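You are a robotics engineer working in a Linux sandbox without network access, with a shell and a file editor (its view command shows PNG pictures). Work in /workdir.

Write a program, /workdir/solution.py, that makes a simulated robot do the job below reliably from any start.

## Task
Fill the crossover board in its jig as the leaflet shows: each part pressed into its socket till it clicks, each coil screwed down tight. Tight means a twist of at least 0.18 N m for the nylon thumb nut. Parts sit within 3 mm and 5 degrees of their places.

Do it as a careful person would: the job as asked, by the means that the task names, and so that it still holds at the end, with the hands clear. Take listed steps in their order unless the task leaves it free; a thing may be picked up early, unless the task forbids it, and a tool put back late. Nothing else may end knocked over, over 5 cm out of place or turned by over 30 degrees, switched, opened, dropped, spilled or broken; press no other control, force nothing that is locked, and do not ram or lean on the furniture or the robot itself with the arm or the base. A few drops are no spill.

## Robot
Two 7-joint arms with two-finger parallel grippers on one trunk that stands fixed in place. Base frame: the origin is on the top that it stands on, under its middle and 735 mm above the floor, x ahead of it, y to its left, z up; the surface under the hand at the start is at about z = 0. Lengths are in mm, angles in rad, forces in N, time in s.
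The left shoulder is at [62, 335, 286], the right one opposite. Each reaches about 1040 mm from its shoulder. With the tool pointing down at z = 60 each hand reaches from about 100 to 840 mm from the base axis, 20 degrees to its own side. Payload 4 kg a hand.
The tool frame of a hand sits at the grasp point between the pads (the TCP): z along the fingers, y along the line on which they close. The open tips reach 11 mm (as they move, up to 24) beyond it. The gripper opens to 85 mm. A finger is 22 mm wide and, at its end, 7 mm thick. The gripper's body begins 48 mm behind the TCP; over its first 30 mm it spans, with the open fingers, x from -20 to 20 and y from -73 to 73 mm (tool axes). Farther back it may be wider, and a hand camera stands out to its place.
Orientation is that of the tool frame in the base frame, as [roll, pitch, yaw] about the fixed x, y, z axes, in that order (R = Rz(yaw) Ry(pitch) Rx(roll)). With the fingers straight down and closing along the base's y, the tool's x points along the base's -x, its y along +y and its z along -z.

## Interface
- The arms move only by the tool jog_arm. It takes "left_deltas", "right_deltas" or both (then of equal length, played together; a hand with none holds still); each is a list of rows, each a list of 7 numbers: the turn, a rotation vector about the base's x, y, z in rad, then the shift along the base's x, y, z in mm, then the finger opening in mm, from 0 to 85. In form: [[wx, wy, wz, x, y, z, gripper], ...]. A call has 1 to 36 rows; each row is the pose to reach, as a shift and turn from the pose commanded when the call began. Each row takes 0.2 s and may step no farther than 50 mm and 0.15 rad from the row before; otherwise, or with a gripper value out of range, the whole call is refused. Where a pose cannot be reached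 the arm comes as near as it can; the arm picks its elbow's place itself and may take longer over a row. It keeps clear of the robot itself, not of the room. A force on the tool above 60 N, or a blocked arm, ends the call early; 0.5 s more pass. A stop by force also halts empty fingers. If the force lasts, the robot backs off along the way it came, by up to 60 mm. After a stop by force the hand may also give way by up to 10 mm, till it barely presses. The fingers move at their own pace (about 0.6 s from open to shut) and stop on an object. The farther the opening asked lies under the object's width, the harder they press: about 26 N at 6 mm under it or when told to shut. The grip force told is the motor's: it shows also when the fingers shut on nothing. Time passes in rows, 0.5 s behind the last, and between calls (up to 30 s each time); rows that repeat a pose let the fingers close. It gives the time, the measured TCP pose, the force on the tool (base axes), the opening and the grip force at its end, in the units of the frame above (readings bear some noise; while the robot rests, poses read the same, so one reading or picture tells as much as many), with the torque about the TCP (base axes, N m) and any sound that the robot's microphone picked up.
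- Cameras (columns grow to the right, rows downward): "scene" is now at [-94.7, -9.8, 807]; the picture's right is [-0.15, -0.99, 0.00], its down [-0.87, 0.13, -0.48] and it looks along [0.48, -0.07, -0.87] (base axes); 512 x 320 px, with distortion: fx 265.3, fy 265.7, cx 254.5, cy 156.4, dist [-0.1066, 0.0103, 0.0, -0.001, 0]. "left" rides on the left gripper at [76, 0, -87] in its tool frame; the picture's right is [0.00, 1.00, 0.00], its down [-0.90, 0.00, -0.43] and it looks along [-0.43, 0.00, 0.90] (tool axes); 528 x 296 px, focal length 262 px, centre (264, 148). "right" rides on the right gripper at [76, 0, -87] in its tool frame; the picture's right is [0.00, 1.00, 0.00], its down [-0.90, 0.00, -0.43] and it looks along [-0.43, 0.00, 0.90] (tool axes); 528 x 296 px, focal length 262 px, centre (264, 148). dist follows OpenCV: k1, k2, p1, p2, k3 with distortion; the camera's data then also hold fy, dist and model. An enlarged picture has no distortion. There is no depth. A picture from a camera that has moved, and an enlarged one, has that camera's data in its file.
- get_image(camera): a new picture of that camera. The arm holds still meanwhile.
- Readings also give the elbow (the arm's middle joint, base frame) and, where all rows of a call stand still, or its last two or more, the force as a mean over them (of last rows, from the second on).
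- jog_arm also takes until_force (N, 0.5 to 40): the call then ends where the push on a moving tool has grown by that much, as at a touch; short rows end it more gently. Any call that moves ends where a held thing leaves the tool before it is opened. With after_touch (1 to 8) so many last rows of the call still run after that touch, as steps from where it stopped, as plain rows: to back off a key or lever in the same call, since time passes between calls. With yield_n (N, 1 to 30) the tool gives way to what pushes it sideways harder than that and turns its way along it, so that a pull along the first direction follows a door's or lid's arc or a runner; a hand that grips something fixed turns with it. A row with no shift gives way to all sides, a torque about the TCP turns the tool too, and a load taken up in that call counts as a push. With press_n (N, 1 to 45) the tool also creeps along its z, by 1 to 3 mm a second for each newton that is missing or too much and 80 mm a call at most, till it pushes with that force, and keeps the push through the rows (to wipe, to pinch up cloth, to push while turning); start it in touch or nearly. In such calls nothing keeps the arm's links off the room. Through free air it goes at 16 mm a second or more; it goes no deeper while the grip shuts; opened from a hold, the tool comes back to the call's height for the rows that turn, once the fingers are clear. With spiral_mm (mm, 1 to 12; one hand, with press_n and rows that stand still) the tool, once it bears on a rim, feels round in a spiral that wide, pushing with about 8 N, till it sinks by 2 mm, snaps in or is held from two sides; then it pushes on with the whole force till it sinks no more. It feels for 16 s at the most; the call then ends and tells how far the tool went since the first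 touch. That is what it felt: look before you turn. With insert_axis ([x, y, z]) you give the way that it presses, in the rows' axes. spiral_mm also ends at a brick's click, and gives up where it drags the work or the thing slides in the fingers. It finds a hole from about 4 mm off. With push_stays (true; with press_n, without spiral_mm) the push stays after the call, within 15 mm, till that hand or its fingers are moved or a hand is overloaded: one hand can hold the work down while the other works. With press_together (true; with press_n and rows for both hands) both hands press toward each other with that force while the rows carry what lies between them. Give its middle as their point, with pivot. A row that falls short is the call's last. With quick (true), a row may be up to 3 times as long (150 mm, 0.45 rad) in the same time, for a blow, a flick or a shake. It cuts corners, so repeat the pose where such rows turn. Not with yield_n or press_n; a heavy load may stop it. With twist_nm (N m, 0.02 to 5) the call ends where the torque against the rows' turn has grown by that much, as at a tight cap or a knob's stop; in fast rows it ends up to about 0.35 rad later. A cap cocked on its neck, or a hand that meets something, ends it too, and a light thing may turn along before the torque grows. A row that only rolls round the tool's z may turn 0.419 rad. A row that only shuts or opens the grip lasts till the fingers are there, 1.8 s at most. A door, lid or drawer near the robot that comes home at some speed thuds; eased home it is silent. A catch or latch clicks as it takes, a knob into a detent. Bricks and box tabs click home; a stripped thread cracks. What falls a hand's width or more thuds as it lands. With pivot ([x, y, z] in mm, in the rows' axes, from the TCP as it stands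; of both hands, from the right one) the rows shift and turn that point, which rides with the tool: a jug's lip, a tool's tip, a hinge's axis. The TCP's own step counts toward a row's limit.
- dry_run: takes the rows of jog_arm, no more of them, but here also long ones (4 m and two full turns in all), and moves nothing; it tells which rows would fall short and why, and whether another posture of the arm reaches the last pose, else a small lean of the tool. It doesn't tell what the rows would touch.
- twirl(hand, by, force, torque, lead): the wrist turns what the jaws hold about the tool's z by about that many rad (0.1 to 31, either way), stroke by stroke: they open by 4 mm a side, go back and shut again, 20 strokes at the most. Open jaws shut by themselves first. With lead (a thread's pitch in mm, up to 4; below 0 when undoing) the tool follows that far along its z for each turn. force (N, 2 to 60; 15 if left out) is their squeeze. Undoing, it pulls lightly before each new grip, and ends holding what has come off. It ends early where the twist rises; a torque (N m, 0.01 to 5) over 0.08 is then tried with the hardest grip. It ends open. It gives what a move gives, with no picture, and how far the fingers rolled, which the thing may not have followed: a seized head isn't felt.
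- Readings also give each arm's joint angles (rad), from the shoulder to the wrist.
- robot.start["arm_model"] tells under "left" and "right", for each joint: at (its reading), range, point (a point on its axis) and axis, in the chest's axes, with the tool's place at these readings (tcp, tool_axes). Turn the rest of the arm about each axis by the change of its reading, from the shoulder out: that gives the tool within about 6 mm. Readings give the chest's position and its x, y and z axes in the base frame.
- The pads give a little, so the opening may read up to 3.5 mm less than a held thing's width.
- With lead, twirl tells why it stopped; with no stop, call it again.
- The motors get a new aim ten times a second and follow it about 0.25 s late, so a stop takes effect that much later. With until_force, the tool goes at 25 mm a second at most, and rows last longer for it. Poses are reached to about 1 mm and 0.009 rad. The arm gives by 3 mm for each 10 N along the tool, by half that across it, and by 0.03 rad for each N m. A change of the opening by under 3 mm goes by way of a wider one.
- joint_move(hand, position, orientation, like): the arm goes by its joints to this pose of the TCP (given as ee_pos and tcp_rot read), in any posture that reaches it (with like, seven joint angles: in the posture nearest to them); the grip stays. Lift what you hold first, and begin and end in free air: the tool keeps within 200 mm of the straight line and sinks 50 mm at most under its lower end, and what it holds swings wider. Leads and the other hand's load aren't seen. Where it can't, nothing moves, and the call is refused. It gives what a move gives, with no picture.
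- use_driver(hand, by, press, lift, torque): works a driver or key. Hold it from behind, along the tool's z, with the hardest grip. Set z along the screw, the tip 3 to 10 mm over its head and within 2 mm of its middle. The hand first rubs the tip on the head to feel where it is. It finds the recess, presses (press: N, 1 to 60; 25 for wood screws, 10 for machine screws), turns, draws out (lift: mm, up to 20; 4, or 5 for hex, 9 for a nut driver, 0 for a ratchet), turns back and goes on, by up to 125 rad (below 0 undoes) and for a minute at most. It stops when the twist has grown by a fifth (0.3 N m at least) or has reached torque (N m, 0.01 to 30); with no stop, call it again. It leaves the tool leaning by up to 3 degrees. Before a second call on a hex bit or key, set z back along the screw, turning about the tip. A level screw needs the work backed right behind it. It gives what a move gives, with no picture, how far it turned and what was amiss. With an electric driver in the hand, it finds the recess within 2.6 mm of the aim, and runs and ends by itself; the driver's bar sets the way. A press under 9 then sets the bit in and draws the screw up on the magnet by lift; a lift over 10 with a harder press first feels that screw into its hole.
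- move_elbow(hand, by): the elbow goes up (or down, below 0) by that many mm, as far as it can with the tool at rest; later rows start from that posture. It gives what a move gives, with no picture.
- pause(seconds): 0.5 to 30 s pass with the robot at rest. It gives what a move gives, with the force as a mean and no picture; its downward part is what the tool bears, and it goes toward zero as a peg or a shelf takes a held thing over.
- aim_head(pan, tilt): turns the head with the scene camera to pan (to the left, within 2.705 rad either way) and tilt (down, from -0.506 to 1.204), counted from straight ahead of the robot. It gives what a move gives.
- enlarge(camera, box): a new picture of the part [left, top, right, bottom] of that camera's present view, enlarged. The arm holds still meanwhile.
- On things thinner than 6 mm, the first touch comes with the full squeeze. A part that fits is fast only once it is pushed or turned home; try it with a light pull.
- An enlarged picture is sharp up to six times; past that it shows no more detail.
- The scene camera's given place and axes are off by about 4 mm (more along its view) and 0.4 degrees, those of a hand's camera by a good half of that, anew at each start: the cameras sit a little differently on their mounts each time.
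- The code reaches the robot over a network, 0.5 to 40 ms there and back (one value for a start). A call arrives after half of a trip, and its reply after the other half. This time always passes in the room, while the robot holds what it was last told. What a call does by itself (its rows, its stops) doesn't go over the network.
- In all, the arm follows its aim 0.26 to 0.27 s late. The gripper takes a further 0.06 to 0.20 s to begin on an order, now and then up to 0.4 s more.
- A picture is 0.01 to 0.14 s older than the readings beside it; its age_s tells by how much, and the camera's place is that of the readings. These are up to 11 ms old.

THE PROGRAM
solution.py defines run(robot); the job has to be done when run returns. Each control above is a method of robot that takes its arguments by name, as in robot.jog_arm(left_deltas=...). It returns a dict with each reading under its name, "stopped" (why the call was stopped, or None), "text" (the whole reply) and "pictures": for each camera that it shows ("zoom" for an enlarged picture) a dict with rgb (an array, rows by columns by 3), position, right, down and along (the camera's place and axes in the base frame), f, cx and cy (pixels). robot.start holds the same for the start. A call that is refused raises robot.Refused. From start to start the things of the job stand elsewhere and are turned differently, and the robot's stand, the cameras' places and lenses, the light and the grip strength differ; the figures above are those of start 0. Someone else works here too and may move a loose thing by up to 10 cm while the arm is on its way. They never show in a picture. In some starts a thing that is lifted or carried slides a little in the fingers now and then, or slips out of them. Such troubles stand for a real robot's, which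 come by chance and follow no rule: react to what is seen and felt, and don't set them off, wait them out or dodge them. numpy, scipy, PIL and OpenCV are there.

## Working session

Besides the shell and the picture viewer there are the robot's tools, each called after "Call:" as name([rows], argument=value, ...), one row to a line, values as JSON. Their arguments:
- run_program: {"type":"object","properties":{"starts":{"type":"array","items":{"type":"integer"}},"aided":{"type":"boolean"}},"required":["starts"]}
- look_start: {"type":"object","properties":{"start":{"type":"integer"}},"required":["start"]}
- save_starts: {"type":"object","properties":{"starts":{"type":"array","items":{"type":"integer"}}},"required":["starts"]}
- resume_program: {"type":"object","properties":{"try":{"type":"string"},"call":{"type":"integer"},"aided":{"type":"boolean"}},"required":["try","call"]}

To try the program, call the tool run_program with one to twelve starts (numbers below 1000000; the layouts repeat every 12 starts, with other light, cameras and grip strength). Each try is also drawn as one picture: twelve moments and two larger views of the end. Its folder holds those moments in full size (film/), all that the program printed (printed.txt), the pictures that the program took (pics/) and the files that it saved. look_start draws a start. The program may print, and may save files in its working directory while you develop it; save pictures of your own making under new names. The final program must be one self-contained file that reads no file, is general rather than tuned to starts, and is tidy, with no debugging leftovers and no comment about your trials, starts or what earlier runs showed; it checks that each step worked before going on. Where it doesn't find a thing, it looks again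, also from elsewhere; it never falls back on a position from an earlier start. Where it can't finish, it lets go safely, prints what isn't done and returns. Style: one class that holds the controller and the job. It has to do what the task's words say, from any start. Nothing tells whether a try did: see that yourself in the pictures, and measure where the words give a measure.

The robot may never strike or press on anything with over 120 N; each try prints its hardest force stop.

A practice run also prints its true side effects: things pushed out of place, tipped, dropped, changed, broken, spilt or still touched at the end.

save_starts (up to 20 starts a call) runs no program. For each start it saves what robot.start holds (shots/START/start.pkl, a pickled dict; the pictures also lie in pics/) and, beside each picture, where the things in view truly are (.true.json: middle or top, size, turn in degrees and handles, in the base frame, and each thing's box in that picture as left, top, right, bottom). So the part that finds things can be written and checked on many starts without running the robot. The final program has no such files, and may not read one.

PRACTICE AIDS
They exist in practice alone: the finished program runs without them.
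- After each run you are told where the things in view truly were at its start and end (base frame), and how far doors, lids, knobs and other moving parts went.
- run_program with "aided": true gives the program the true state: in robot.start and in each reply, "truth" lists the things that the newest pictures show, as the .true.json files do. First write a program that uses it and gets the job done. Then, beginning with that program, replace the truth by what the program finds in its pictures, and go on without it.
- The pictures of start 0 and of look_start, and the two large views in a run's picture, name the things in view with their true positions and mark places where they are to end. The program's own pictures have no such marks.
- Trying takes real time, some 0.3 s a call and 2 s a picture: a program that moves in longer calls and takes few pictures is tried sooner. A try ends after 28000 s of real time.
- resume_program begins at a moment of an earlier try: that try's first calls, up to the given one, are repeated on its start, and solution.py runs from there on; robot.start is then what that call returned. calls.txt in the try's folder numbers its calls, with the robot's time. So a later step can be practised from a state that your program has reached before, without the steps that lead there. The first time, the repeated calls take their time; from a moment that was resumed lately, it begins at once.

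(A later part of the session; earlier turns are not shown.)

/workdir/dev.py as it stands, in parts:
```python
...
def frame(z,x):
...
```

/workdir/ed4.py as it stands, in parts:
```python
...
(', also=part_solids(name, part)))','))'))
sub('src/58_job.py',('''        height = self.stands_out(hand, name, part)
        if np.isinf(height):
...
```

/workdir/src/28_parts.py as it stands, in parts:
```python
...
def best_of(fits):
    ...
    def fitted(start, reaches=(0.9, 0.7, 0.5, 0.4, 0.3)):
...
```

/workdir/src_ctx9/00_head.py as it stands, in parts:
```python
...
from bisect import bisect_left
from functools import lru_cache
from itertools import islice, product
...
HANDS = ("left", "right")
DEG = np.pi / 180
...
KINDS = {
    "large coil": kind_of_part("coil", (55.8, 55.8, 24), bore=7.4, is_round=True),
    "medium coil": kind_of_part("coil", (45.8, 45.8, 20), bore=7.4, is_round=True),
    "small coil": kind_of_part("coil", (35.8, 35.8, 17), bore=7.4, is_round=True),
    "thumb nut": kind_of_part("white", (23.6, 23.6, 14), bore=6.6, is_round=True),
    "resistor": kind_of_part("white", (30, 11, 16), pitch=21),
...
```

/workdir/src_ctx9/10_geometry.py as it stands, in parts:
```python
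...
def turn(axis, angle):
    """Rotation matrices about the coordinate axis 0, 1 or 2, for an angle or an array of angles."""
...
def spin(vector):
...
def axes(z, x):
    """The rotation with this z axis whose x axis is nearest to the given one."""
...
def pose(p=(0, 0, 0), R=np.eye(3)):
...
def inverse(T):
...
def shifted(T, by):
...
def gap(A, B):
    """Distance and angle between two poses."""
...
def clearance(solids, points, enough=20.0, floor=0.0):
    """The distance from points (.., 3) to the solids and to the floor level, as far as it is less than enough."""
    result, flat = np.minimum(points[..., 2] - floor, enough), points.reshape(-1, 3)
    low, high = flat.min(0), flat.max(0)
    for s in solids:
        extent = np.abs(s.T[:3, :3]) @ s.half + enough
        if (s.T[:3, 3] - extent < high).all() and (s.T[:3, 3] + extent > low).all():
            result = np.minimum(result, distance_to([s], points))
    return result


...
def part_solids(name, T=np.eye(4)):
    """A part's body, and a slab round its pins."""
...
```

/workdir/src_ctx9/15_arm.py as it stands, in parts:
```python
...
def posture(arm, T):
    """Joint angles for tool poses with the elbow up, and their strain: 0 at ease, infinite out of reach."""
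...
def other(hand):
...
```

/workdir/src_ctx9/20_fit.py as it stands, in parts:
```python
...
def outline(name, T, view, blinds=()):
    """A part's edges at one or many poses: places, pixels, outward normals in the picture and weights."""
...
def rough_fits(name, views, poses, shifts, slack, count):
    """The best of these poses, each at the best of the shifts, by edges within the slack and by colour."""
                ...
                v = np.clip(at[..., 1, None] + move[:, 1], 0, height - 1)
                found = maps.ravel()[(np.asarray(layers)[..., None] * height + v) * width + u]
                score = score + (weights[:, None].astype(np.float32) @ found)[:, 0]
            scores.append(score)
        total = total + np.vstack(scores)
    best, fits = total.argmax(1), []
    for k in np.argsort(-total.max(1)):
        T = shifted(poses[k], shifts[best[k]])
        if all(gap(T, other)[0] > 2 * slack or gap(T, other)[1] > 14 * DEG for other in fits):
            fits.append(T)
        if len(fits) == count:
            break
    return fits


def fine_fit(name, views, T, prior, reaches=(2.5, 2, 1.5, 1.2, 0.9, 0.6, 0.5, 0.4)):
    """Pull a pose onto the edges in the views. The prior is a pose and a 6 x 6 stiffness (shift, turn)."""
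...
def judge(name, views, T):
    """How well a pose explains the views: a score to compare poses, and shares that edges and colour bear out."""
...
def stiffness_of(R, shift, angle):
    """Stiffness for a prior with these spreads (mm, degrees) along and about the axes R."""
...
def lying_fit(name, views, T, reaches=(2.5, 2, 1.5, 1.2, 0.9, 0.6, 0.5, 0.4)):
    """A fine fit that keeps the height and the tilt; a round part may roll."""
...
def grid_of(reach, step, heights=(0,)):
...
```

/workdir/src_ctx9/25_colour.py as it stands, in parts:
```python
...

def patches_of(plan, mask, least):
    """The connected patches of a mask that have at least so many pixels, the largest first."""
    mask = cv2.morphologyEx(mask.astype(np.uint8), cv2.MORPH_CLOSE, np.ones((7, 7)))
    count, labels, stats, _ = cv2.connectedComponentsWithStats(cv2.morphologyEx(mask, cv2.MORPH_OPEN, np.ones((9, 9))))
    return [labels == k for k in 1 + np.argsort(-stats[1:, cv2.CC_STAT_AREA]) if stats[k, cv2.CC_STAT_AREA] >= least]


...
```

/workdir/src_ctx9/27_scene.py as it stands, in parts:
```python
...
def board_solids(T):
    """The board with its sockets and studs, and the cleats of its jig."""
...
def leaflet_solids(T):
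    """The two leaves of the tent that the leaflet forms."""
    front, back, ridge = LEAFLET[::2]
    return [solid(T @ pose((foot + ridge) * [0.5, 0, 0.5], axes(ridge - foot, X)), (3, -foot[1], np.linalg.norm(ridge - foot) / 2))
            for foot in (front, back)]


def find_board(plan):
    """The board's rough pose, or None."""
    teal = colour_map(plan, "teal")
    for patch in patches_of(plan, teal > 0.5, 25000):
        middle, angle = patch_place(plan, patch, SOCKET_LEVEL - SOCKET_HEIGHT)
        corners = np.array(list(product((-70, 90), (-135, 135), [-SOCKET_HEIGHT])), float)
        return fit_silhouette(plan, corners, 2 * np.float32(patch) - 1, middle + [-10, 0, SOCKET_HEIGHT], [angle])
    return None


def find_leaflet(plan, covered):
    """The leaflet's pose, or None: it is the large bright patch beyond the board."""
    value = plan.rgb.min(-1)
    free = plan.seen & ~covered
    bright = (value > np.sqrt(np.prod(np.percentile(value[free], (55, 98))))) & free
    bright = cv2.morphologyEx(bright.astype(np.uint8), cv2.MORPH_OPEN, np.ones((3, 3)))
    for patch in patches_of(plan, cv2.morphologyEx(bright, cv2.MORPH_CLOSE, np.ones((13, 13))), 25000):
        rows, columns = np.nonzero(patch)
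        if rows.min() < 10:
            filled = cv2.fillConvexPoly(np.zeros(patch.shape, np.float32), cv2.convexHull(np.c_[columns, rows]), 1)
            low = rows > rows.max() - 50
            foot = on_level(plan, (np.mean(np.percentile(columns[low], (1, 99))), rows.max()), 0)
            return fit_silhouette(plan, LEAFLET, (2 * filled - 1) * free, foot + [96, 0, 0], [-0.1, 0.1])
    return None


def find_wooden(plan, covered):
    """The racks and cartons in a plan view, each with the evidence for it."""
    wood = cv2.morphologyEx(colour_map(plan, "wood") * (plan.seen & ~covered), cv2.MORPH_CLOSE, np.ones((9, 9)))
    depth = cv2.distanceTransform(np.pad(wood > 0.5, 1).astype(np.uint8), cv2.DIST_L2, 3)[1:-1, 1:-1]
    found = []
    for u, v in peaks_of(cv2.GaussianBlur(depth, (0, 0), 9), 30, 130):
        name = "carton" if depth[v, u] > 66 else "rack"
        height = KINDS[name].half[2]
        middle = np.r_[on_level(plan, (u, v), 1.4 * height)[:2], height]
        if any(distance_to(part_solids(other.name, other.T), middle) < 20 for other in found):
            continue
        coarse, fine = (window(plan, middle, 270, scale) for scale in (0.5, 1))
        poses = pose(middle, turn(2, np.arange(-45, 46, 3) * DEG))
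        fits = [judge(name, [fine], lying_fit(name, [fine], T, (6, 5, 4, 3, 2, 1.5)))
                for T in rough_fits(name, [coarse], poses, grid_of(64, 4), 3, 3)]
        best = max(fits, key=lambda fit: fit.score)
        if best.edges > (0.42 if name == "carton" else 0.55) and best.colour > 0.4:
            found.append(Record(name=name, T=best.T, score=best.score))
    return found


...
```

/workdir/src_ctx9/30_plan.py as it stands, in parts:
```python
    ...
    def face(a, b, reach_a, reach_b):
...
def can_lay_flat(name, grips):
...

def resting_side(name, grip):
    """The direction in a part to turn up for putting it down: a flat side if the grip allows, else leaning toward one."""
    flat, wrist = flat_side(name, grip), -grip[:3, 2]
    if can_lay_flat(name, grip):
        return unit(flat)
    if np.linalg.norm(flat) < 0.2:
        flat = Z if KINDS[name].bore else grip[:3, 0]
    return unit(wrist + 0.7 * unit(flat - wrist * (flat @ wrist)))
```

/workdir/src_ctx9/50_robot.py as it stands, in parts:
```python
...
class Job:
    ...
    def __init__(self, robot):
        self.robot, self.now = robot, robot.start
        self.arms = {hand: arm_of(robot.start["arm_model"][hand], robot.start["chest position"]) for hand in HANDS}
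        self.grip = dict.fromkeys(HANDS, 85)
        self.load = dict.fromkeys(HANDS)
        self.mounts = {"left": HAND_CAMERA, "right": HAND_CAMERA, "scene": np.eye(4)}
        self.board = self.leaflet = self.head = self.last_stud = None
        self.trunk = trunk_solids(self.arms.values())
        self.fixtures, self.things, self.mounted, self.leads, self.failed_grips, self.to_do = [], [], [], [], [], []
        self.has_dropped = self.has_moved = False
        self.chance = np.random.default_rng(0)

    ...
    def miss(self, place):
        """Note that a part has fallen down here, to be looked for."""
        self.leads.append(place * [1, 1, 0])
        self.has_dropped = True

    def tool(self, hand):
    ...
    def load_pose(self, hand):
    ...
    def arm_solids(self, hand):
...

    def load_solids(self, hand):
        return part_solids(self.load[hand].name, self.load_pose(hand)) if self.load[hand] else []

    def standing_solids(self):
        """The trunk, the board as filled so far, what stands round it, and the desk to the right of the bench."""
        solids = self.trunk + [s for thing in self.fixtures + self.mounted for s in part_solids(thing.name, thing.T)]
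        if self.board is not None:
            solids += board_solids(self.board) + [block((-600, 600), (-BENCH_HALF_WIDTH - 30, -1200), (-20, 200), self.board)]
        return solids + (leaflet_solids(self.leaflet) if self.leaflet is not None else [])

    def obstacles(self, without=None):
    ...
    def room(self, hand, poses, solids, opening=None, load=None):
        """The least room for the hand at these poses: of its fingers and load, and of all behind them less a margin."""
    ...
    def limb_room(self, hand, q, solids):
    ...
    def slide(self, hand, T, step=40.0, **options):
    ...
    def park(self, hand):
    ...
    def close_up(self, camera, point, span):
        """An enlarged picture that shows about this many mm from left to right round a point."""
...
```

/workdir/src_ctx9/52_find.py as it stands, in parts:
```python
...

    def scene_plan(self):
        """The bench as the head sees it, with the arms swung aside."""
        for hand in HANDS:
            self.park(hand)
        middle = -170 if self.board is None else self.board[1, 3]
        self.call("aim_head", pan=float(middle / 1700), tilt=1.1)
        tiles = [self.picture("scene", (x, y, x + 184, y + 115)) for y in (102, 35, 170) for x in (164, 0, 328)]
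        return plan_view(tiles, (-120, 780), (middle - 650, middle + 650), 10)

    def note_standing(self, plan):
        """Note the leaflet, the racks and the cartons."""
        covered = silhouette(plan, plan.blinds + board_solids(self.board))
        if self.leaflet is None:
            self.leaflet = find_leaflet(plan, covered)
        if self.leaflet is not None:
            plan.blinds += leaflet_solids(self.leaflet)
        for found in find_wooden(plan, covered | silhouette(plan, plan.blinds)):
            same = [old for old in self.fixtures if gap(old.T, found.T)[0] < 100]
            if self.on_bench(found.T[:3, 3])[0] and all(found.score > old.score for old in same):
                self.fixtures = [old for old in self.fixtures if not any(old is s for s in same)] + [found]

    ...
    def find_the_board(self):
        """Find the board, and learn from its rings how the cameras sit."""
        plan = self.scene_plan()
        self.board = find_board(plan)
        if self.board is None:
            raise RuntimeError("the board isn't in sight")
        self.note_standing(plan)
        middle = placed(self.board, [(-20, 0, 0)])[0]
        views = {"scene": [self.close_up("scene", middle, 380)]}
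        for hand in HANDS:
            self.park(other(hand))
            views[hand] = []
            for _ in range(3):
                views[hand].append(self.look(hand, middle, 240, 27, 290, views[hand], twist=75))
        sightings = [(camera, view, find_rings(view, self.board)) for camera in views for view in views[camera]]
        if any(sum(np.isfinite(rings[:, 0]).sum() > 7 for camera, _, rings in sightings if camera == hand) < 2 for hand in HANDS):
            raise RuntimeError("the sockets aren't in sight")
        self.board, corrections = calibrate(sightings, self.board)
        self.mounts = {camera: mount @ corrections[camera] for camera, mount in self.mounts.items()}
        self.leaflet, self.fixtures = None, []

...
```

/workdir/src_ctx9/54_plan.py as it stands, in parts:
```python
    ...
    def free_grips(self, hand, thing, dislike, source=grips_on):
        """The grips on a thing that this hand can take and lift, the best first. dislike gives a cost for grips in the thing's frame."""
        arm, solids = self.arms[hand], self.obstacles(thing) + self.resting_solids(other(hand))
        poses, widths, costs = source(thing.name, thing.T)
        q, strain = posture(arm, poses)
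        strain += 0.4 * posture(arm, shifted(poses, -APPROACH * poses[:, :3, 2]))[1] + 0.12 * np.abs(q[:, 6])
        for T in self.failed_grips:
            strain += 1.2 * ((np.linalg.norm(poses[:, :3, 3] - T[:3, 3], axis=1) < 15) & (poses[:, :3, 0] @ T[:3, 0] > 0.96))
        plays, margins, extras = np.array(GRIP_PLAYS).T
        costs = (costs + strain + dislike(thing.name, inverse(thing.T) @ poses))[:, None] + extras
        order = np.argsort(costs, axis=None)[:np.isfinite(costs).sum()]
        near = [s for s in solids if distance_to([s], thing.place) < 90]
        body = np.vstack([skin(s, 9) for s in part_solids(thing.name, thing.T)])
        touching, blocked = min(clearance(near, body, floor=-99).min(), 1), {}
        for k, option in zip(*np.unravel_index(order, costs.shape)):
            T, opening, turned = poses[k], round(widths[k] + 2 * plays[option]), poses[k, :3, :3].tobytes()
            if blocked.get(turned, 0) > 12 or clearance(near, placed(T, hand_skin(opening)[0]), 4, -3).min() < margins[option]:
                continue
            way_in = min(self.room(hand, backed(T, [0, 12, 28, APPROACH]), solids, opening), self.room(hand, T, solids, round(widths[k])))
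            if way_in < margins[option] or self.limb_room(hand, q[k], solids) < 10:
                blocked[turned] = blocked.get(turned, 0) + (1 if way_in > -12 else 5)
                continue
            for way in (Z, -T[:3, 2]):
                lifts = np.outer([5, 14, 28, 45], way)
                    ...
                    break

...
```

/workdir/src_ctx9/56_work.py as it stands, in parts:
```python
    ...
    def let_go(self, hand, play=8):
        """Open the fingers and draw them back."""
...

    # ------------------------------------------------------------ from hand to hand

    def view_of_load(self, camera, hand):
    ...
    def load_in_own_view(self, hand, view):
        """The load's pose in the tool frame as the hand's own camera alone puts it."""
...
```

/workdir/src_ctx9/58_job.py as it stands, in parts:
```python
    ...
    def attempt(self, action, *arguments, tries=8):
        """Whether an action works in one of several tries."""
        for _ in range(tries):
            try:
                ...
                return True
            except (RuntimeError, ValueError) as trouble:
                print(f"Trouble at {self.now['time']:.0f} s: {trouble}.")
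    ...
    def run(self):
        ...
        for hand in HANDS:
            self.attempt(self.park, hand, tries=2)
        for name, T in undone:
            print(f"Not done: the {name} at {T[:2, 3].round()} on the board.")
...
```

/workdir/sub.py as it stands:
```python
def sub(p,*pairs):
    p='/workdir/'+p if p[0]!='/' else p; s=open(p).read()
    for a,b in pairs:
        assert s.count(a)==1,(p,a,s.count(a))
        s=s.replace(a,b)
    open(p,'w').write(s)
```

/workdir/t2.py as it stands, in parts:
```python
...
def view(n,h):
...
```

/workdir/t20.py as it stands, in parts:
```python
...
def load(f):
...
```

```bash
cd /workdir && grep -c BUG runs/025_start*/log.txt | tr '\n' ' '; grep -n '.\{136,\}' src/*.py; cat ed1.py; sed -n 1,60p t17.py | cut -c1-220
```

```text
runs/025_start52/log.txt:0 runs/025_start53/log.txt:0 runs/025_start54/log.txt:0 runs/025_start55/log.txt:0 runs/025_start56/log.txt:0 runs/025_start57/log.txt:0 runs/025_start58/log.txt:0 runs/025_start59/log.txt:0 runs/025_start60/log.txt:0 runs/025_start61/log.txt:0 runs/025_start62/log.txt:0 runs/025_start63/log.txt:0 src/15_arm.py:67:    return np.concatenate([places[..., [a], :] * (1 - share) + places[..., [b], :] * share for a, b in ((1, 3), (3, 5))], -2)[..., 2:, :]
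src/28_parts.py:35:    leans = spin(np.vstack([tilt * DEG * turn(2, np.arange(0, 360, 360 / count) * DEG) @ X for tilt, count in ((14, 6), (30, 12), (46, 16))]))
src/28_parts.py:39:        return np.array([turn(2, yaw * DEG) @ turn(0, tilt * DEG) for yaw in range(0, 360, 10) for tilt in (0, 25, 45, 60, 75, 105, 120, 135)])
src/28_parts.py:69:    fits = [judge(name, views, lying_fit(name, views, T, (0.7, 0.5, 0.4))) for T in rough_fits(name, close, poses, grid_of(2.4, 0.4), 0.3, 3)]
src/28_parts.py:120:    fit = best_of([fitted(T), fitted(T, (2, 1.5, 1.2, 0.9, 0.6, 0.4, 0.3))] + [fitted(P) for P in slid if gap(P, T)[0] < 2.5 and gap(P, T)[1] < 0.1])
src/30_plan.py:16:        ways = [(way, 2 * half[0], 0 * Z, *face(np.cross(Z, way), Z, 3.5, half[2])) for way in turn(2, np.arange(0, 180, 15) * DEG) @ level]
src/50_robot.py:169:        ends, solids = np.array([self.tool(hand), goal]), self.obstacles() + self.arm_solids(other(hand)) + self.load_solids(other(hand))
src/52_find.py:46:        solids = plan.blinds + board_solids(self.board)[1 if self.has_dropped else 0:] + (leaflet_solids(self.leaflet) if self.leaflet is not None else [])
src/52_find.py:47:        solids += [s for thing in self.fixtures + self.mounted if thing.name != "rack" and not (self.has_dropped and "coil" in thing.name)
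src/52_find.py:120:        tops += [(part_solids(coil.name, coil.T)[0], coil.T[2, 3] + KINDS[coil.name].half[2]) for coil in self.mounted if "coil" in coil.name]
src/54_plan.py:5:        """The grips on a thing that this hand can take and lift, the best first. dislike gives a cost for grips in the thing's frame."""
src/54_plan.py:22:            way_in = min(self.room(hand, backed(T, [0, 12, 28, APPROACH]), solids, opening), self.room(hand, T, solids, round(widths[k])))
src/54_plan.py:28:                if (clearance(near, body + lifts[:, None]).min() > touching - 1.5 and np.isfinite(posture(arm, shifted(T, lifts[-1]))[1])
src/54_plan.py:30:                    yield Record(hand=hand, T=inverse(thing.T) @ T, width=widths[k], opening=opening, lift=lifts[-1], cost=costs[k, option],
src/54_plan.py:61:            if all(self.room(h, way, solids + limb, 50) > 12 and self.limb_room(h, q[k], solids + limb) > 20 and posture(self.arms[h], way)[1].max() < 2
src/54_plan.py:79:        if not KINDS[name].bore and not np.isfinite(posture(self.arms[other(hand)], target @ pose(28 * Z, turn(2, np.array([0, np.pi])) @ axes(-Z, X)))[1]).any():
src/54_plan.py:98:        grips = [grip for hand in HANDS for grip in islice(self.free_grips(hand, thing, lambda *grips: 3.0 * ~can_lay_flat(*grips), source), 1)]
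src/56_work.py:87:        fits = [judge(load.name, [view], fine_fit(load.name, [view], T, prior, reaches)) for reaches in ((0.6, 0.4, 0.3), (3, 2, 1.2, 0.6, 0.4, 0.3))]
src/56_work.py:168:        """Look whether a try that failed has left the part on its stud. Gives the hand that looked, and how far the part stands out."""
src/56_work.py:200:        """Turn a nut down in wide strokes till it is a turn or two short of its seat, and twirl it tight. The tool ends at this point."""
src/56_work.py:250:        before, now = (outline(load.name, self.tool(hand) @ T, view, view.blinds) for T in (load.seen_at, self.load_in_own_view(hand, view)))
src/56_work.py:256:        views, prior = [self.close_up(hand, part[:3, 3], 4 * KINDS[name].half.max() + 50)], stiffness_of(np.eye(3), (0.2, 0.2, 5), (1, 1, 1))
src/56_work.py:259:            fits = [judge(name, views, fine_fit(name, views, T, (T, prior), (1.2, 0.9, 0.6, 0.4))) for T in shifted(part, np.outer([0, 2, 4, 6], Z))]
from sub import sub
import re
def cut(path,start,end):
    s=open(path).read(); a=s.index(start); b=s.index(end,a) if end else len(s); open(path,'w').write(s[:a]+s[b:])
def swap(path,start,end,new):
    s=open(path).read(); a=s.index(start); b=s.index(end,a) if end else len(s); open(path,'w').write(s[:a]+new+s[b:])
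if __name__=='__main__':
  # rough grips instead of drag
  cut('src/54_plan.py','\n    def drag_plan',None)
  cut('src/56_work.py','    def drag(self','    # ------------------------------------------------------------ from hand')
  sub('src/30_plan.py',('def backed(T, by):','''def rough_grips_on(name, T):
    """Like grips_on, but closing in any direction: the part has to turn between the fingers, and sits there anyhow."""
    choices = np.array(list(product(range(0, 360, 10), range(-48, 49, 12), (0, 11, -11, 20, -20), (0, 7, -7), (1.5, 5))))
    yaw, tilt, roll, aside, height = choices.T
    R = turn(2, yaw * DEG) @ turn(1, tilt * DEG) @ turn(0, roll * DEG) @ axes(-Z, X)
    points = np.vstack([skin(s, 4) for s in part_solids(name, pose(R=T[:3, :3]))]) @ R
    across, beside, along = np.moveaxis(points, -1, 0)
    width, middle = np.ptp(beside, axis=1), (beside.max(1) + beside.min(1)) / 2
    corner = 11 * np.abs(R[:, 2, 0]) + (width / 2 + 9) * np.abs(R[:, 2, 1])
    depth = (max(lowest(name, T), 0) + height + corner - T[2, 3] - aside * R[:, 2, 0] - middle * R[:, 2, 1]) / R[:, 2, 2]
    between = (np.abs(across - aside[:, None]) < 9) & (along < depth[:, None] - 3)
    missed = [np.where(between, side * (middle[:, None] - beside), np.inf).min(1) + width / 2 for side in (1, -1)]
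    good = (np.maximum(*missed) < 9) & (between.mean(1) > 0.25) & (width < 72)
    poses = pose(T[:3, 3] + (R @ np.c_[aside, middle, depth - tip_reach(np.minimum(width, 85))][..., None])[..., 0], R)
    costs = np.abs(roll) / 12 + np.abs(tilt) / 60 + np.abs(aside) / 14 + width / 12 - 3 * between.mean(1)
    return poses[good], width[good], costs[good]


def backed(T, by):'''))
  sub('src/54_plan.py',
   ('def free_grips(self, hand, thing, dislike):','def free_grips(self, hand, thing, dislike, source=grips_on):'),
   ('poses, widths, costs = grips_on(thing.name, thing.T)','poses, widths, costs = source(thing.name, thing.T)'),
   ('yield Record(hand=hand, T=inverse(thing.T) @ T, width=widths[k], opening=opening, lift=lifts[-1], cost=costs[k, option])',
    'yield Record(hand=hand, T=inverse(thing.T) @ T, width=widths[k], opening=opening, lift=lifts[-1], cost=costs[k, option],\n'
    '                                 least=widths[k] if source is grips_on else 2 * KINDS[thing.name].half.min())'),
   ('''        grips = [grip for hand in HANDS for grip in islice(self.free_grips(hand, thing, lambda *grips: 3.0 * ~can_lay_flat(*grips)), 1)]
        return min(grips, key=lambda grip: grip.cost, default=None)
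''','''        grips = [grip for hand in HANDS for grip in islice(self.free_grips(hand, thing, lambda *grips: 3.0 * ~can_lay_flat(*grips), source), 1)]
        return min(grips, key=lambda grip: grip.cost, default=None)
'''),
   ('def grip_to_move(self, thing):','def grip_to_move(self, thing, source):'))
  sub('src/56_work.py',
   ('''    def close_on(self, hand, width):
        """Close the fingers, and make sure that they hold something of this width."""
        self.set_grip(hand, width - SQUEEZE)
        if not -4.5 < self.now[hand + "_opening"] - width < 2.5:
''','''    def close_on(self, hand, least, width):
        """Close the fingers, and make sure that what they hold is between these two widths."""
        self.set_grip(hand, least - SQUEEZE)
        if not least - 4.5 < self.now[hand + "_opening"] < width + 2.5:
'''),
   ('self.close_on(hand, grip.width)','self.close_on(hand, grip.least, grip.width)'),
   ('self.close_on(taker, plan.taker.width)','self.close_on(taker, plan.taker.width, plan.taker.width)'))
  sub('x2.py',('''    def close_on(self,h,w):
        try: super().close_on(h,w)''','''    def close_on(self,h,l,w):
        try: super().close_on(h,l,w)'''),('TRIES=4','TRIES=8'),('def attempt(self,a,*b,tries=6)','def attempt(self,a,*b,tries=8)'))
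# kinematic mock: runs the whole job offline on the measured layouts
exec(open('/workdir/t15.py').read().split("def one")[0])
import traceback
def judge(name,views,T): return Record(name=name,T=T,quality=1,score=99,seen=50)
import collections
def lying_fit(name,views,T,r=None): return T
class Fake(Job):
    def call(self,control,**a):
        now=dict(self.now); now['stopped']=None; now['text']='snap rose to the torque'
        if control=='dry_run': return {}
        if control=='jog_arm':
            for h in HANDS:
                if h+'_deltas' in a:
                    rows=np.array(a[h+'_deltas']); assert 0<len(rows)<=36,len(rows)
                    R=np.vstack([np.eye(3)[None],spin(rows[:,:3])]); P=np.vstack([[0,0,0],rows[:,3:6]])
                    d=np.linalg.norm(np.diff(P,axis=0),axis=1).max(); w=np.linalg.norm(spin_of(R[1:]@np.swapaxes(R[:-1],1,2)),axis=1).max()
                    if d>50 or w>(.419 if 'twist_nm' in a else .15): self.out.append(f'  STEP {d:.0f} {w:.2f} {[f.name for f in traceback.extract_stack()[-6:-1]]}')
                    T=self.tool(h); path=pose(T[:3,3]+P,R@T[:3,:3]); T=path[-1]
                    if 'twist_nm' in a:
                        r=self.room(h,path,self.obstacles()[:-1] if 0 else [s for s in self.obstacles() if distance_to([s],T[:3,3])>40],32); q,s=posture(self.arms[h],path)
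                        self.sweep=min(getattr(self,'sweep',99),r); self.sw2=max(getattr(self,'sw2',0),s.max())
                    if 'until_force' in a and self.load[h] and self.load[h].name=='thumb nut' and rows[-1,5]<-14 and len(rows)<16: T=shifted(T,8.5*Z)
                    now[h+'_ee_pos']=T[:3,3]; now[h+'_tcp_rot']=Rotation.from_matrix(T[:3,:3]).as_euler('xyz'); now[h+'_joint angles']=posture(self.arms[h],T)[0]
                    now[h+'_opening']=self.load[h].width if self.load[h] else rows[-1,6]; now['time']+=.5+.2*len(rows)
        self.now=now; return now
    def travel(self,hand,goal):
        try: return super().travel(hand,goal)
        except RuntimeError:
            pickle.dump(dict({k:v for k,v in vars(self).items() if k!='robot'},args=(hand,goal)),open(f'my/way_{self.board[1,3]:.0f}_{self.now["time"]:.0f}.pkl','wb')); raise
    def close_on(self,h,l,w): self.grip[h]=round(w-9); self.now[h+'_opening']=w
    def picture(self,c,box): self.pics+=1; return Record(blinds=[],T=self.tool(c)@self.mounts[c])
    def measure_load(self,h,v): pass
    def load_in_own_view(self,h,v): return None
    def has_slid(self,h): return False
    def stands_out(self,*a): return 0
    def survey(self,everywhere=False): pass
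    def scan(self,p,*a): pass
    def pick_up(self,t,g): super().pick_up(t,g)
    def parking_place(self,h):
        T,P=super().parking_place(h); self.last=(self.load[h].name,P); self.lasts.append(self.last); self.out.append(f'  aside {h} {self.last[0]} from {self.load_pose(h)[:2,3].round()} {P[:3,3].round()} up {P[2,:3].round
    def drag(self,t,p): self.out.append(f'  drag {t.name} {t.place.round()} {p.by} room {p.room:.0f}'); self.lasts.append((t.name,shifted(t.T,p.by))); super().drag(t,p)
    def examine(self,s):
        h=self.looking_hand(s.place,200,22,s); self.park(other(h)); v=[]
        for _ in range(2): v.append(self.look(h,s.place,200,22,135,v,s))
        s.name,s.T=min(self.lasts[::-1],key=lambda l:np.linalg.norm(l[1][:3,3]-s.place))
def one(a):
    out,tr=a
    if not out: return ''
    w=world(out); j=Fake(Rb); j.board,j.leaflet,j.fixtures,j.things=w.board,w.leaflet,w.fixtures,w.things; j.out=[]; j.lasts=[]; j.pics=0; t0=time.process_time()
    for t in j.things: t.failures=0; t.strength=1; t.colour=KINDS[t.name].colour
    for i,(n,T) in enumerate(j.steps()):
        j.to_do=[(a,j.board@b) for a,b in j.steps()[i:]]
        try: j.recover(); j.install(n,j.board@T)
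        except LookupError: j.mounted.append(measured_part(n,j.board@T))
        except RuntimeError as e:
            pickle.dump(dict({k:v for k,v in vars(j).items() if k!='robot'},args=(n,j.board@T)),open(f'my/fail_{out[0][0][-2:]}_{n[:3]}{T[1,3]:.0f}.pkl','wb')); j.things=[t for t in j.things if t.name]
            j.out.append(f'  {n} {T[:2,3]}: {e} {[f.name for f in traceback.extract_tb(e.__traceback__)[1:]]}'); j.load=dict.fromkeys(HANDS); j.mounted.append(measured_part(n,j.board@T))
            for h in HANDS:
                Tt=j.rest_pose(h); j.now[h+'_ee_pos']=Tt[:3,3]; j.now[h+'_tcp_rot']=Rotation.from_matrix(Tt[:3,:3]).as_euler('xyz'); j.now[h+'_joint angles']=posture(j.arms[h],Tt)[0]
    return f"{out[0][0]} sim {j.now['time']:.0f} pics {j.pics} cpu {time.process_time()-t0:.0f} sweep {getattr(j,'sweep',0):.0f} {getattr(j,'sw2',0):.1f}\n"+'\n'.join(j.out)
```

```bash
cd /workdir && cat > e91.py <<'EOF'
from ed1 import *
sub('src/15_arm.py', ('''    return np.concatenate([places[..., [a], :] * (1 - share) + places[..., [b], :] * share for a, b in ((1, 3), (3, 5))], -2)[..., 2:, :]
''','''    limbs = [places[..., [a], :] * (1 - share) + places[..., [b], :] * share for a, b in ((1, 3), (3, 5))]
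    return np.concatenate(limbs, -2)[..., 2:, :]
'''))
sub('src/10_geometry.py', ('''        extent = np.abs(s.T[:3, :3]) @ s.half + enough
        if (s.T[:3, 3] - extent < high).all() and (s.T[:3, 3] + extent > low).all():''','''        reach = np.abs(s.T[:3, :3]) @ s.half + enough
        if (s.T[:3, 3] - reach < high).all() and (s.T[:3, 3] + reach > low).all():'''))
sub('src/20_fit.py', ('gap(T, other)[0] > 2 * slack or gap(T, other)[1] > 14 * DEG for other in fits','gap(T, kept)[0] > 2 * slack or gap(T, kept)[1] > 14 * DEG for kept in fits'))
sub('src/25_colour.py', ('def patches_of(plan, mask, least)','def patches_of(mask, least)'),('    count, labels, stats, _ =','    _, labels, stats, _ ='))
sub('src/27_scene.py', ('patches_of(plan, teal > 0.5','patches_of(teal > 0.5'),('patches_of(plan, cv2.morph','patches_of(cv2.morph'),
    ('part_solids(other.name, other.T), middle) < 20 for other in found','part_solids(kept.name, kept.T), middle) < 20 for kept in found'),
    ('''    """The two leaves of the tent that the leaflet forms."""
''','''    """The two leaves of the tent that the leaflet forms; none while its pose isn't known."""
    if T is None:
        return []
'''))
sub('src/28_parts.py',
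 ('''    leans = spin(np.vstack([tilt * DEG * turn(2, np.arange(0, 360, 360 / count) * DEG) @ X for tilt, count in ((14, 6), (30, 12), (46, 16))]))
''','''    leans = spin(np.vstack([tilt * DEG * turn(2, np.arange(0, 360, 360 / count) * DEG) @ X
                            for tilt, count in ((14, 6), (30, 12), (46, 16))]))
'''),
 ('''        return np.array([turn(2, yaw * DEG) @ turn(0, tilt * DEG) for yaw in range(0, 360, 10) for tilt in (0, 25, 45, 60, 75, 105, 120, 135)])
''','''        return np.array([turn(2, yaw * DEG) @ turn(0, tilt * DEG)
                         for yaw in range(0, 360, 10) for tilt in (0, 25, 45, 60, 75, 105, 120, 135)])
'''),
 ('''    fits = [judge(name, views, lying_fit(name, views, T, (0.7, 0.5, 0.4))) for T in rough_fits(name, close, poses, grid_of(2.4, 0.4), 0.3, 3)]
''','''    fits = [judge(name, views, lying_fit(name, views, T, (0.7, 0.5, 0.4)))
            for T in rough_fits(name, close, poses, grid_of(2.4, 0.4), 0.3, 3)]
'''),
 ('''    fit = best_of([fitted(T), fitted(T, (2, 1.5, 1.2, 0.9, 0.6, 0.4, 0.3))] + [fitted(P) for P in slid if gap(P, T)[0] < 2.5 and gap(P, T)[1] < 0.1])
''','''    near = [fitted(P) for P in slid if gap(P, T)[0] < 2.5 and gap(P, T)[1] < 0.1]
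    fit = best_of([fitted(T), fitted(T, (2, 1.5, 1.2, 0.9, 0.6, 0.4, 0.3)), *near])
'''))
sub('src/30_plan.py',
 ('''        ways = [(way, 2 * half[0], 0 * Z, *face(np.cross(Z, way), Z, 3.5, half[2])) for way in turn(2, np.arange(0, 180, 15) * DEG) @ level]
''','''        ways = [(way, 2 * half[0], 0 * Z, *face(np.cross(Z, way), Z, 3.5, half[2]))
                for way in turn(2, np.arange(0, 180, 15) * DEG) @ level]
'''),
 ('''def resting_side(name, grip):''','''def unhandy(name, grips):
    """A cost for grips from which a part can't be laid flat."""
    return 3.0 * ~can_lay_flat(name, grips)


def resting_side(name, grip):'''))
sub('src/50_robot.py',
 ('''        ends, solids = np.array([self.tool(hand), goal]), self.obstacles() + self.arm_solids(other(hand)) + self.load_solids(other(hand))
''','''        ends, solids = np.array([self.tool(hand), goal]), self.obstacles() + self.arm_with_load(other(hand))
'''),
 ('''    def load_solids(self, hand):
        return part_solids(self.load[hand].name, self.load_pose(hand)) if self.load[hand] else []
''','''    def arm_with_load(self, hand):
        return self.arm_solids(hand) + (part_solids(self.load[hand].name, self.load_pose(hand)) if self.load[hand] else [])
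'''),
 ('return solids + (leaflet_solids(self.leaflet) if self.leaflet is not None else [])','return solids + leaflet_solids(self.leaflet)'),
 ('self.has_dropped = self.has_moved = False','self.part_fell = self.has_moved = False'),('self.has_dropped = True','self.part_fell = True'))
sub('src/52_find.py',
 ('''    def scene_plan(self):
        """The bench as the head sees it, with the arms swung aside."""
        for hand in HANDS:
            self.park(hand)
        middle = -170 if self.board is None else self.board[1, 3]
''','''    def scene_plan(self, middle):
        """The bench to both sides of this y as the head sees it, with the arms swung aside."""
        for hand in HANDS:
            self.park(hand)
'''),
 ('''        if self.leaflet is not None:
            plan.blinds += leaflet_solids(self.leaflet)
''','''        plan.blinds += leaflet_solids(self.leaflet)
'''),
 ('''        solids = plan.blinds + board_solids(self.board)[1 if self.has_dropped else 0:] + (leaflet_solids(self.leaflet) if self.leaflet is not None else [])
        solids += [s for thing in self.fixtures + self.mounted if thing.name != "rack" and not (self.has_dropped and "coil" in thing.name)
                   for s in part_solids(thing.name, thing.T)]
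''','''        solids = plan.blinds + board_solids(self.board)[1 if self.part_fell else 0:] + leaflet_solids(self.leaflet)
        for thing in self.fixtures + self.mounted:
            may_bear_one = thing.name == "rack" or self.part_fell and "coil" in thing.name
            solids += [] if may_bear_one else part_solids(thing.name, thing.T)
'''),
 ('''        plan = self.scene_plan()
        self.board = find_board(plan)
        if self.board is None:
            raise RuntimeError("the board isn't in sight")
''','''        for side in (-170, 300, -600):
            plan = self.scene_plan(side)
            self.board = find_board(plan)
            if self.board is not None:
                break
        else:
            raise RuntimeError("the board isn't in sight")
'''),
 ('''        plan = self.scene_plan()
        self.note_standing(plan)
''','''        plan = self.scene_plan(self.board[1, 3])
        self.note_standing(plan)
'''),
 ('''        tops += [(part_solids(coil.name, coil.T)[0], coil.T[2, 3] + KINDS[coil.name].half[2]) for coil in self.mounted if "coil" in coil.name]
''','''        tops += [(part_solids(coil.name, coil.T)[0], coil.T[2, 3] + KINDS[coil.name].half[2])
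                 for coil in self.mounted if "coil" in coil.name]
'''))
sub('src/54_plan.py',
 ('''"""The grips on a thing that this hand can take and lift, the best first. dislike gives a cost for grips in the thing's frame."""''',
  '''"""The grips on a thing that this hand can take and lift, the best first. dislike adds a cost to each."""'''),
 ('''            T, opening, turned = poses[k], round(widths[k] + 2 * plays[option]), poses[k, :3, :3].tobytes()
''','''            T, width, turned = poses[k], widths[k], poses[k, :3, :3].tobytes()
            opening = round(width + 2 * plays[option])
'''),
 ('''self.room(hand, T, solids, round(widths[k])))''','''self.room(hand, T, solids, round(width)))'''),
 ('''                if (clearance(near, body + lifts[:, None]).min() > touching - 1.5 and np.isfinite(posture(arm, shifted(T, lifts[-1]))[1])
                        and self.room(hand, shifted(T, lifts), solids, round(widths[k])) >= margins[option]):
                    yield Record(hand=hand, T=inverse(thing.T) @ T, width=widths[k], opening=opening, lift=lifts[-1], cost=costs[k, option],
                                 least=widths[k] if source is grips_on else 2 * KINDS[thing.name].half.min())
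''','''                if (clearance(near, body + lifts[:, None]).min() > touching - 1.5
                        and np.isfinite(posture(arm, shifted(T, lifts[-1]))[1])
                        and self.room(hand, shifted(T, lifts), solids, round(width)) >= margins[option]):
                    yield Record(hand=hand, T=inverse(thing.T) @ T, width=width, opening=opening, lift=lifts[-1],
                                 least=width if source is grips_on else 2 * KINDS[thing.name].half.min(), cost=costs[k, option])
'''),
 ('''self.limb_room(h, q[k], solids + limb) > 20 and posture(self.arms[h], way)[1].max() < 2
''','''self.limb_room(h, q[k], solids + limb) > 20
                   and posture(self.arms[h], way)[1].max() < 2
'''),
 ('''        if not KINDS[name].bore and not np.isfinite(posture(self.arms[other(hand)], target @ pose(28 * Z, turn(2, np.array([0, np.pi])) @ axes(-Z, X)))[1]).any():
''','''        from_above = target @ pose(28 * Z, turn(2, np.array([0, np.pi])) @ axes(-Z, X))
        if not KINDS[name].bore and np.isinf(posture(self.arms[other(hand)], from_above)[1]).all():
'''),
 ('lambda *grips: 3.0 * ~can_lay_flat(*grips), source)','unhandy, source)'))
sub('src/56_work.py',
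 ('''        fits = [judge(load.name, [view], fine_fit(load.name, [view], T, prior, reaches)) for reaches in ((0.6, 0.4, 0.3), (3, 2, 1.2, 0.6, 0.4, 0.3))]
''','''        fits = [judge(load.name, [view], fine_fit(load.name, [view], T, prior, reaches))
                for reaches in ((0.6, 0.4, 0.3), (3, 2, 1.2, 0.6, 0.4, 0.3))]
'''),
 ('''"""Look whether a try that failed has left the part on its stud. Gives the hand that looked, and how far the part stands out."""''',
  '''"""Look whether a step that broke off has left the part on its stud. Gives the hand that looked, and the part's height."""'''),
 ('''"""Turn a nut down in wide strokes till it is a turn or two short of its seat, and twirl it tight. The tool ends at this point."""''',
  '''"""Turn a nut down in wide strokes till it is near its seat, and twirl it tight. end is the tool's place then."""'''),
 ('''        before, now = (outline(load.name, self.tool(hand) @ T, view, view.blinds) for T in (load.seen_at, self.load_in_own_view(hand, view)))
''','''        before, now = (outline(load.name, self.tool(hand) @ T, view, view.blinds)
                       for T in (load.seen_at, self.load_in_own_view(hand, view)))
'''),
 ('''        views, prior = [self.close_up(hand, part[:3, 3], 4 * KINDS[name].half.max() + 50)], stiffness_of(np.eye(3), (0.2, 0.2, 5), (1, 1, 1))
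''','''        views = [self.close_up(hand, part[:3, 3], 4 * KINDS[name].half.max() + 50)]
        prior, starts = stiffness_of(np.eye(3), (0.2, 0.2, 5), (1, 1, 1)), shifted(part, np.outer([0, 2, 4, 6], Z))
'''),
 ('(1.2, 0.9, 0.6, 0.4))) for T in shifted(part, np.outer([0, 2, 4, 6], Z))]','(1.2, 0.9, 0.6, 0.4))) for T in starts]'),
 ('''    # ------------------------------------------------------------ from hand to hand
''','''    def put_down_here(self, hand):
        """The last resort: lower the load straight down till it rests on something, and let go."""
        self.slide(hand, shifted(self.tool(hand), -self.tool(hand)[2, 3] * Z), 10, until_force=4)
        self.let_go(hand, 16)

    # ------------------------------------------------------------ from hand to hand
'''))
sub('src/58_job.py',
 ('self.obstacles() + self.arm_solids(other(hand)) + self.load_solids(other(hand))','self.obstacles() + self.arm_with_load(other(hand))'),
 ('except (RuntimeError, ValueError) as trouble','except (RuntimeError, ValueError, IndexError, cv2.error) as trouble'),
 ('''            self.attempt(self.park, hand, tries=2)
''','''            if not self.attempt(self.park, hand, tries=2) and self.load[hand]:
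                with suppress(RuntimeError):
                    self.put_down_here(hand)
'''))
sub('src/00_head.py',('from functools import','from contextlib import suppress\nfrom functools import'))
EOF
python e91.py && grep -n "load_solids\|has_dropped\|scene_plan" src/*.py x2.py t15.py t17.py t20.py; cat src/*.py > /tmp/s.py; python t50.py; cat src/*.py > solution.py; sed -n 1,8p t15.py | cut -c1-200; time OMP_NUM_THREADS=1 python t17.py 0 1
```

```text
src/52_find.py:4:    def scene_plan(self, middle):
src/52_find.py:62:            plan = self.scene_plan(side)
src/52_find.py:86:        plan = self.scene_plan(self.board[1, 3])
unused top ['run']
unused methods ['__init__']
unused attrs set()
unused record fields set()
2100 lines; >140: 0 >130: 20 >120: 74
exec(open('/workdir/ev.py').read())
from multiprocessing import Pool
st=pickle.load(open('shots/0/start.pkl','rb'))
class Rb: start=st
R=pickle.load(open('my/fits.pkl','rb'))
def targets(B):
    out=[(n,B@pose((x,y,KINDS[n].half[2]-7))) for n,x,y in STUDS]+[('thumb nut',B@pose((x,y,2*KINDS[n].half[2]))) for n,x,y in STUDS]
    return out+[(n,B@pose((x,y,KINDS[n].half[2]),turn(2,a*DEG))) for n,x,y,a in SOCKETS]
runs/011_start12 sim 917 pics 90 cpu 93 sweep 20 0.4
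  aside left thumb nut from [ 146. -374.] [410.  85.   7.] up [0. 0. 1.]
  aside left resistor from [ 163. -324.] [410.  85.   6.] up [0. 1. 0.]
runs/013_start13 sim 816 pics 82 cpu 84 sweep 20 0.2
  aside right grey terminal block from [461. 168.] [410. 145.   7.] up [0. 1. 0.]
  aside right grey terminal block from [  33. -457.] [155. -95.   7.] up [0. 1. 0.]
real	1m35.923s
user	2m57.426s
sys	0m1.092s
```

```bash
cd /workdir && cat src/*.py x2.py > solution.py && python -c "import ast;ast.parse(open('solution.py').read())" && ls runs | tail -3 && df -h /workdir | tail -1
```

```text
025_start61
025_start62
025_start63
/dev/vda        252G  5.0G   77G   7% /
```

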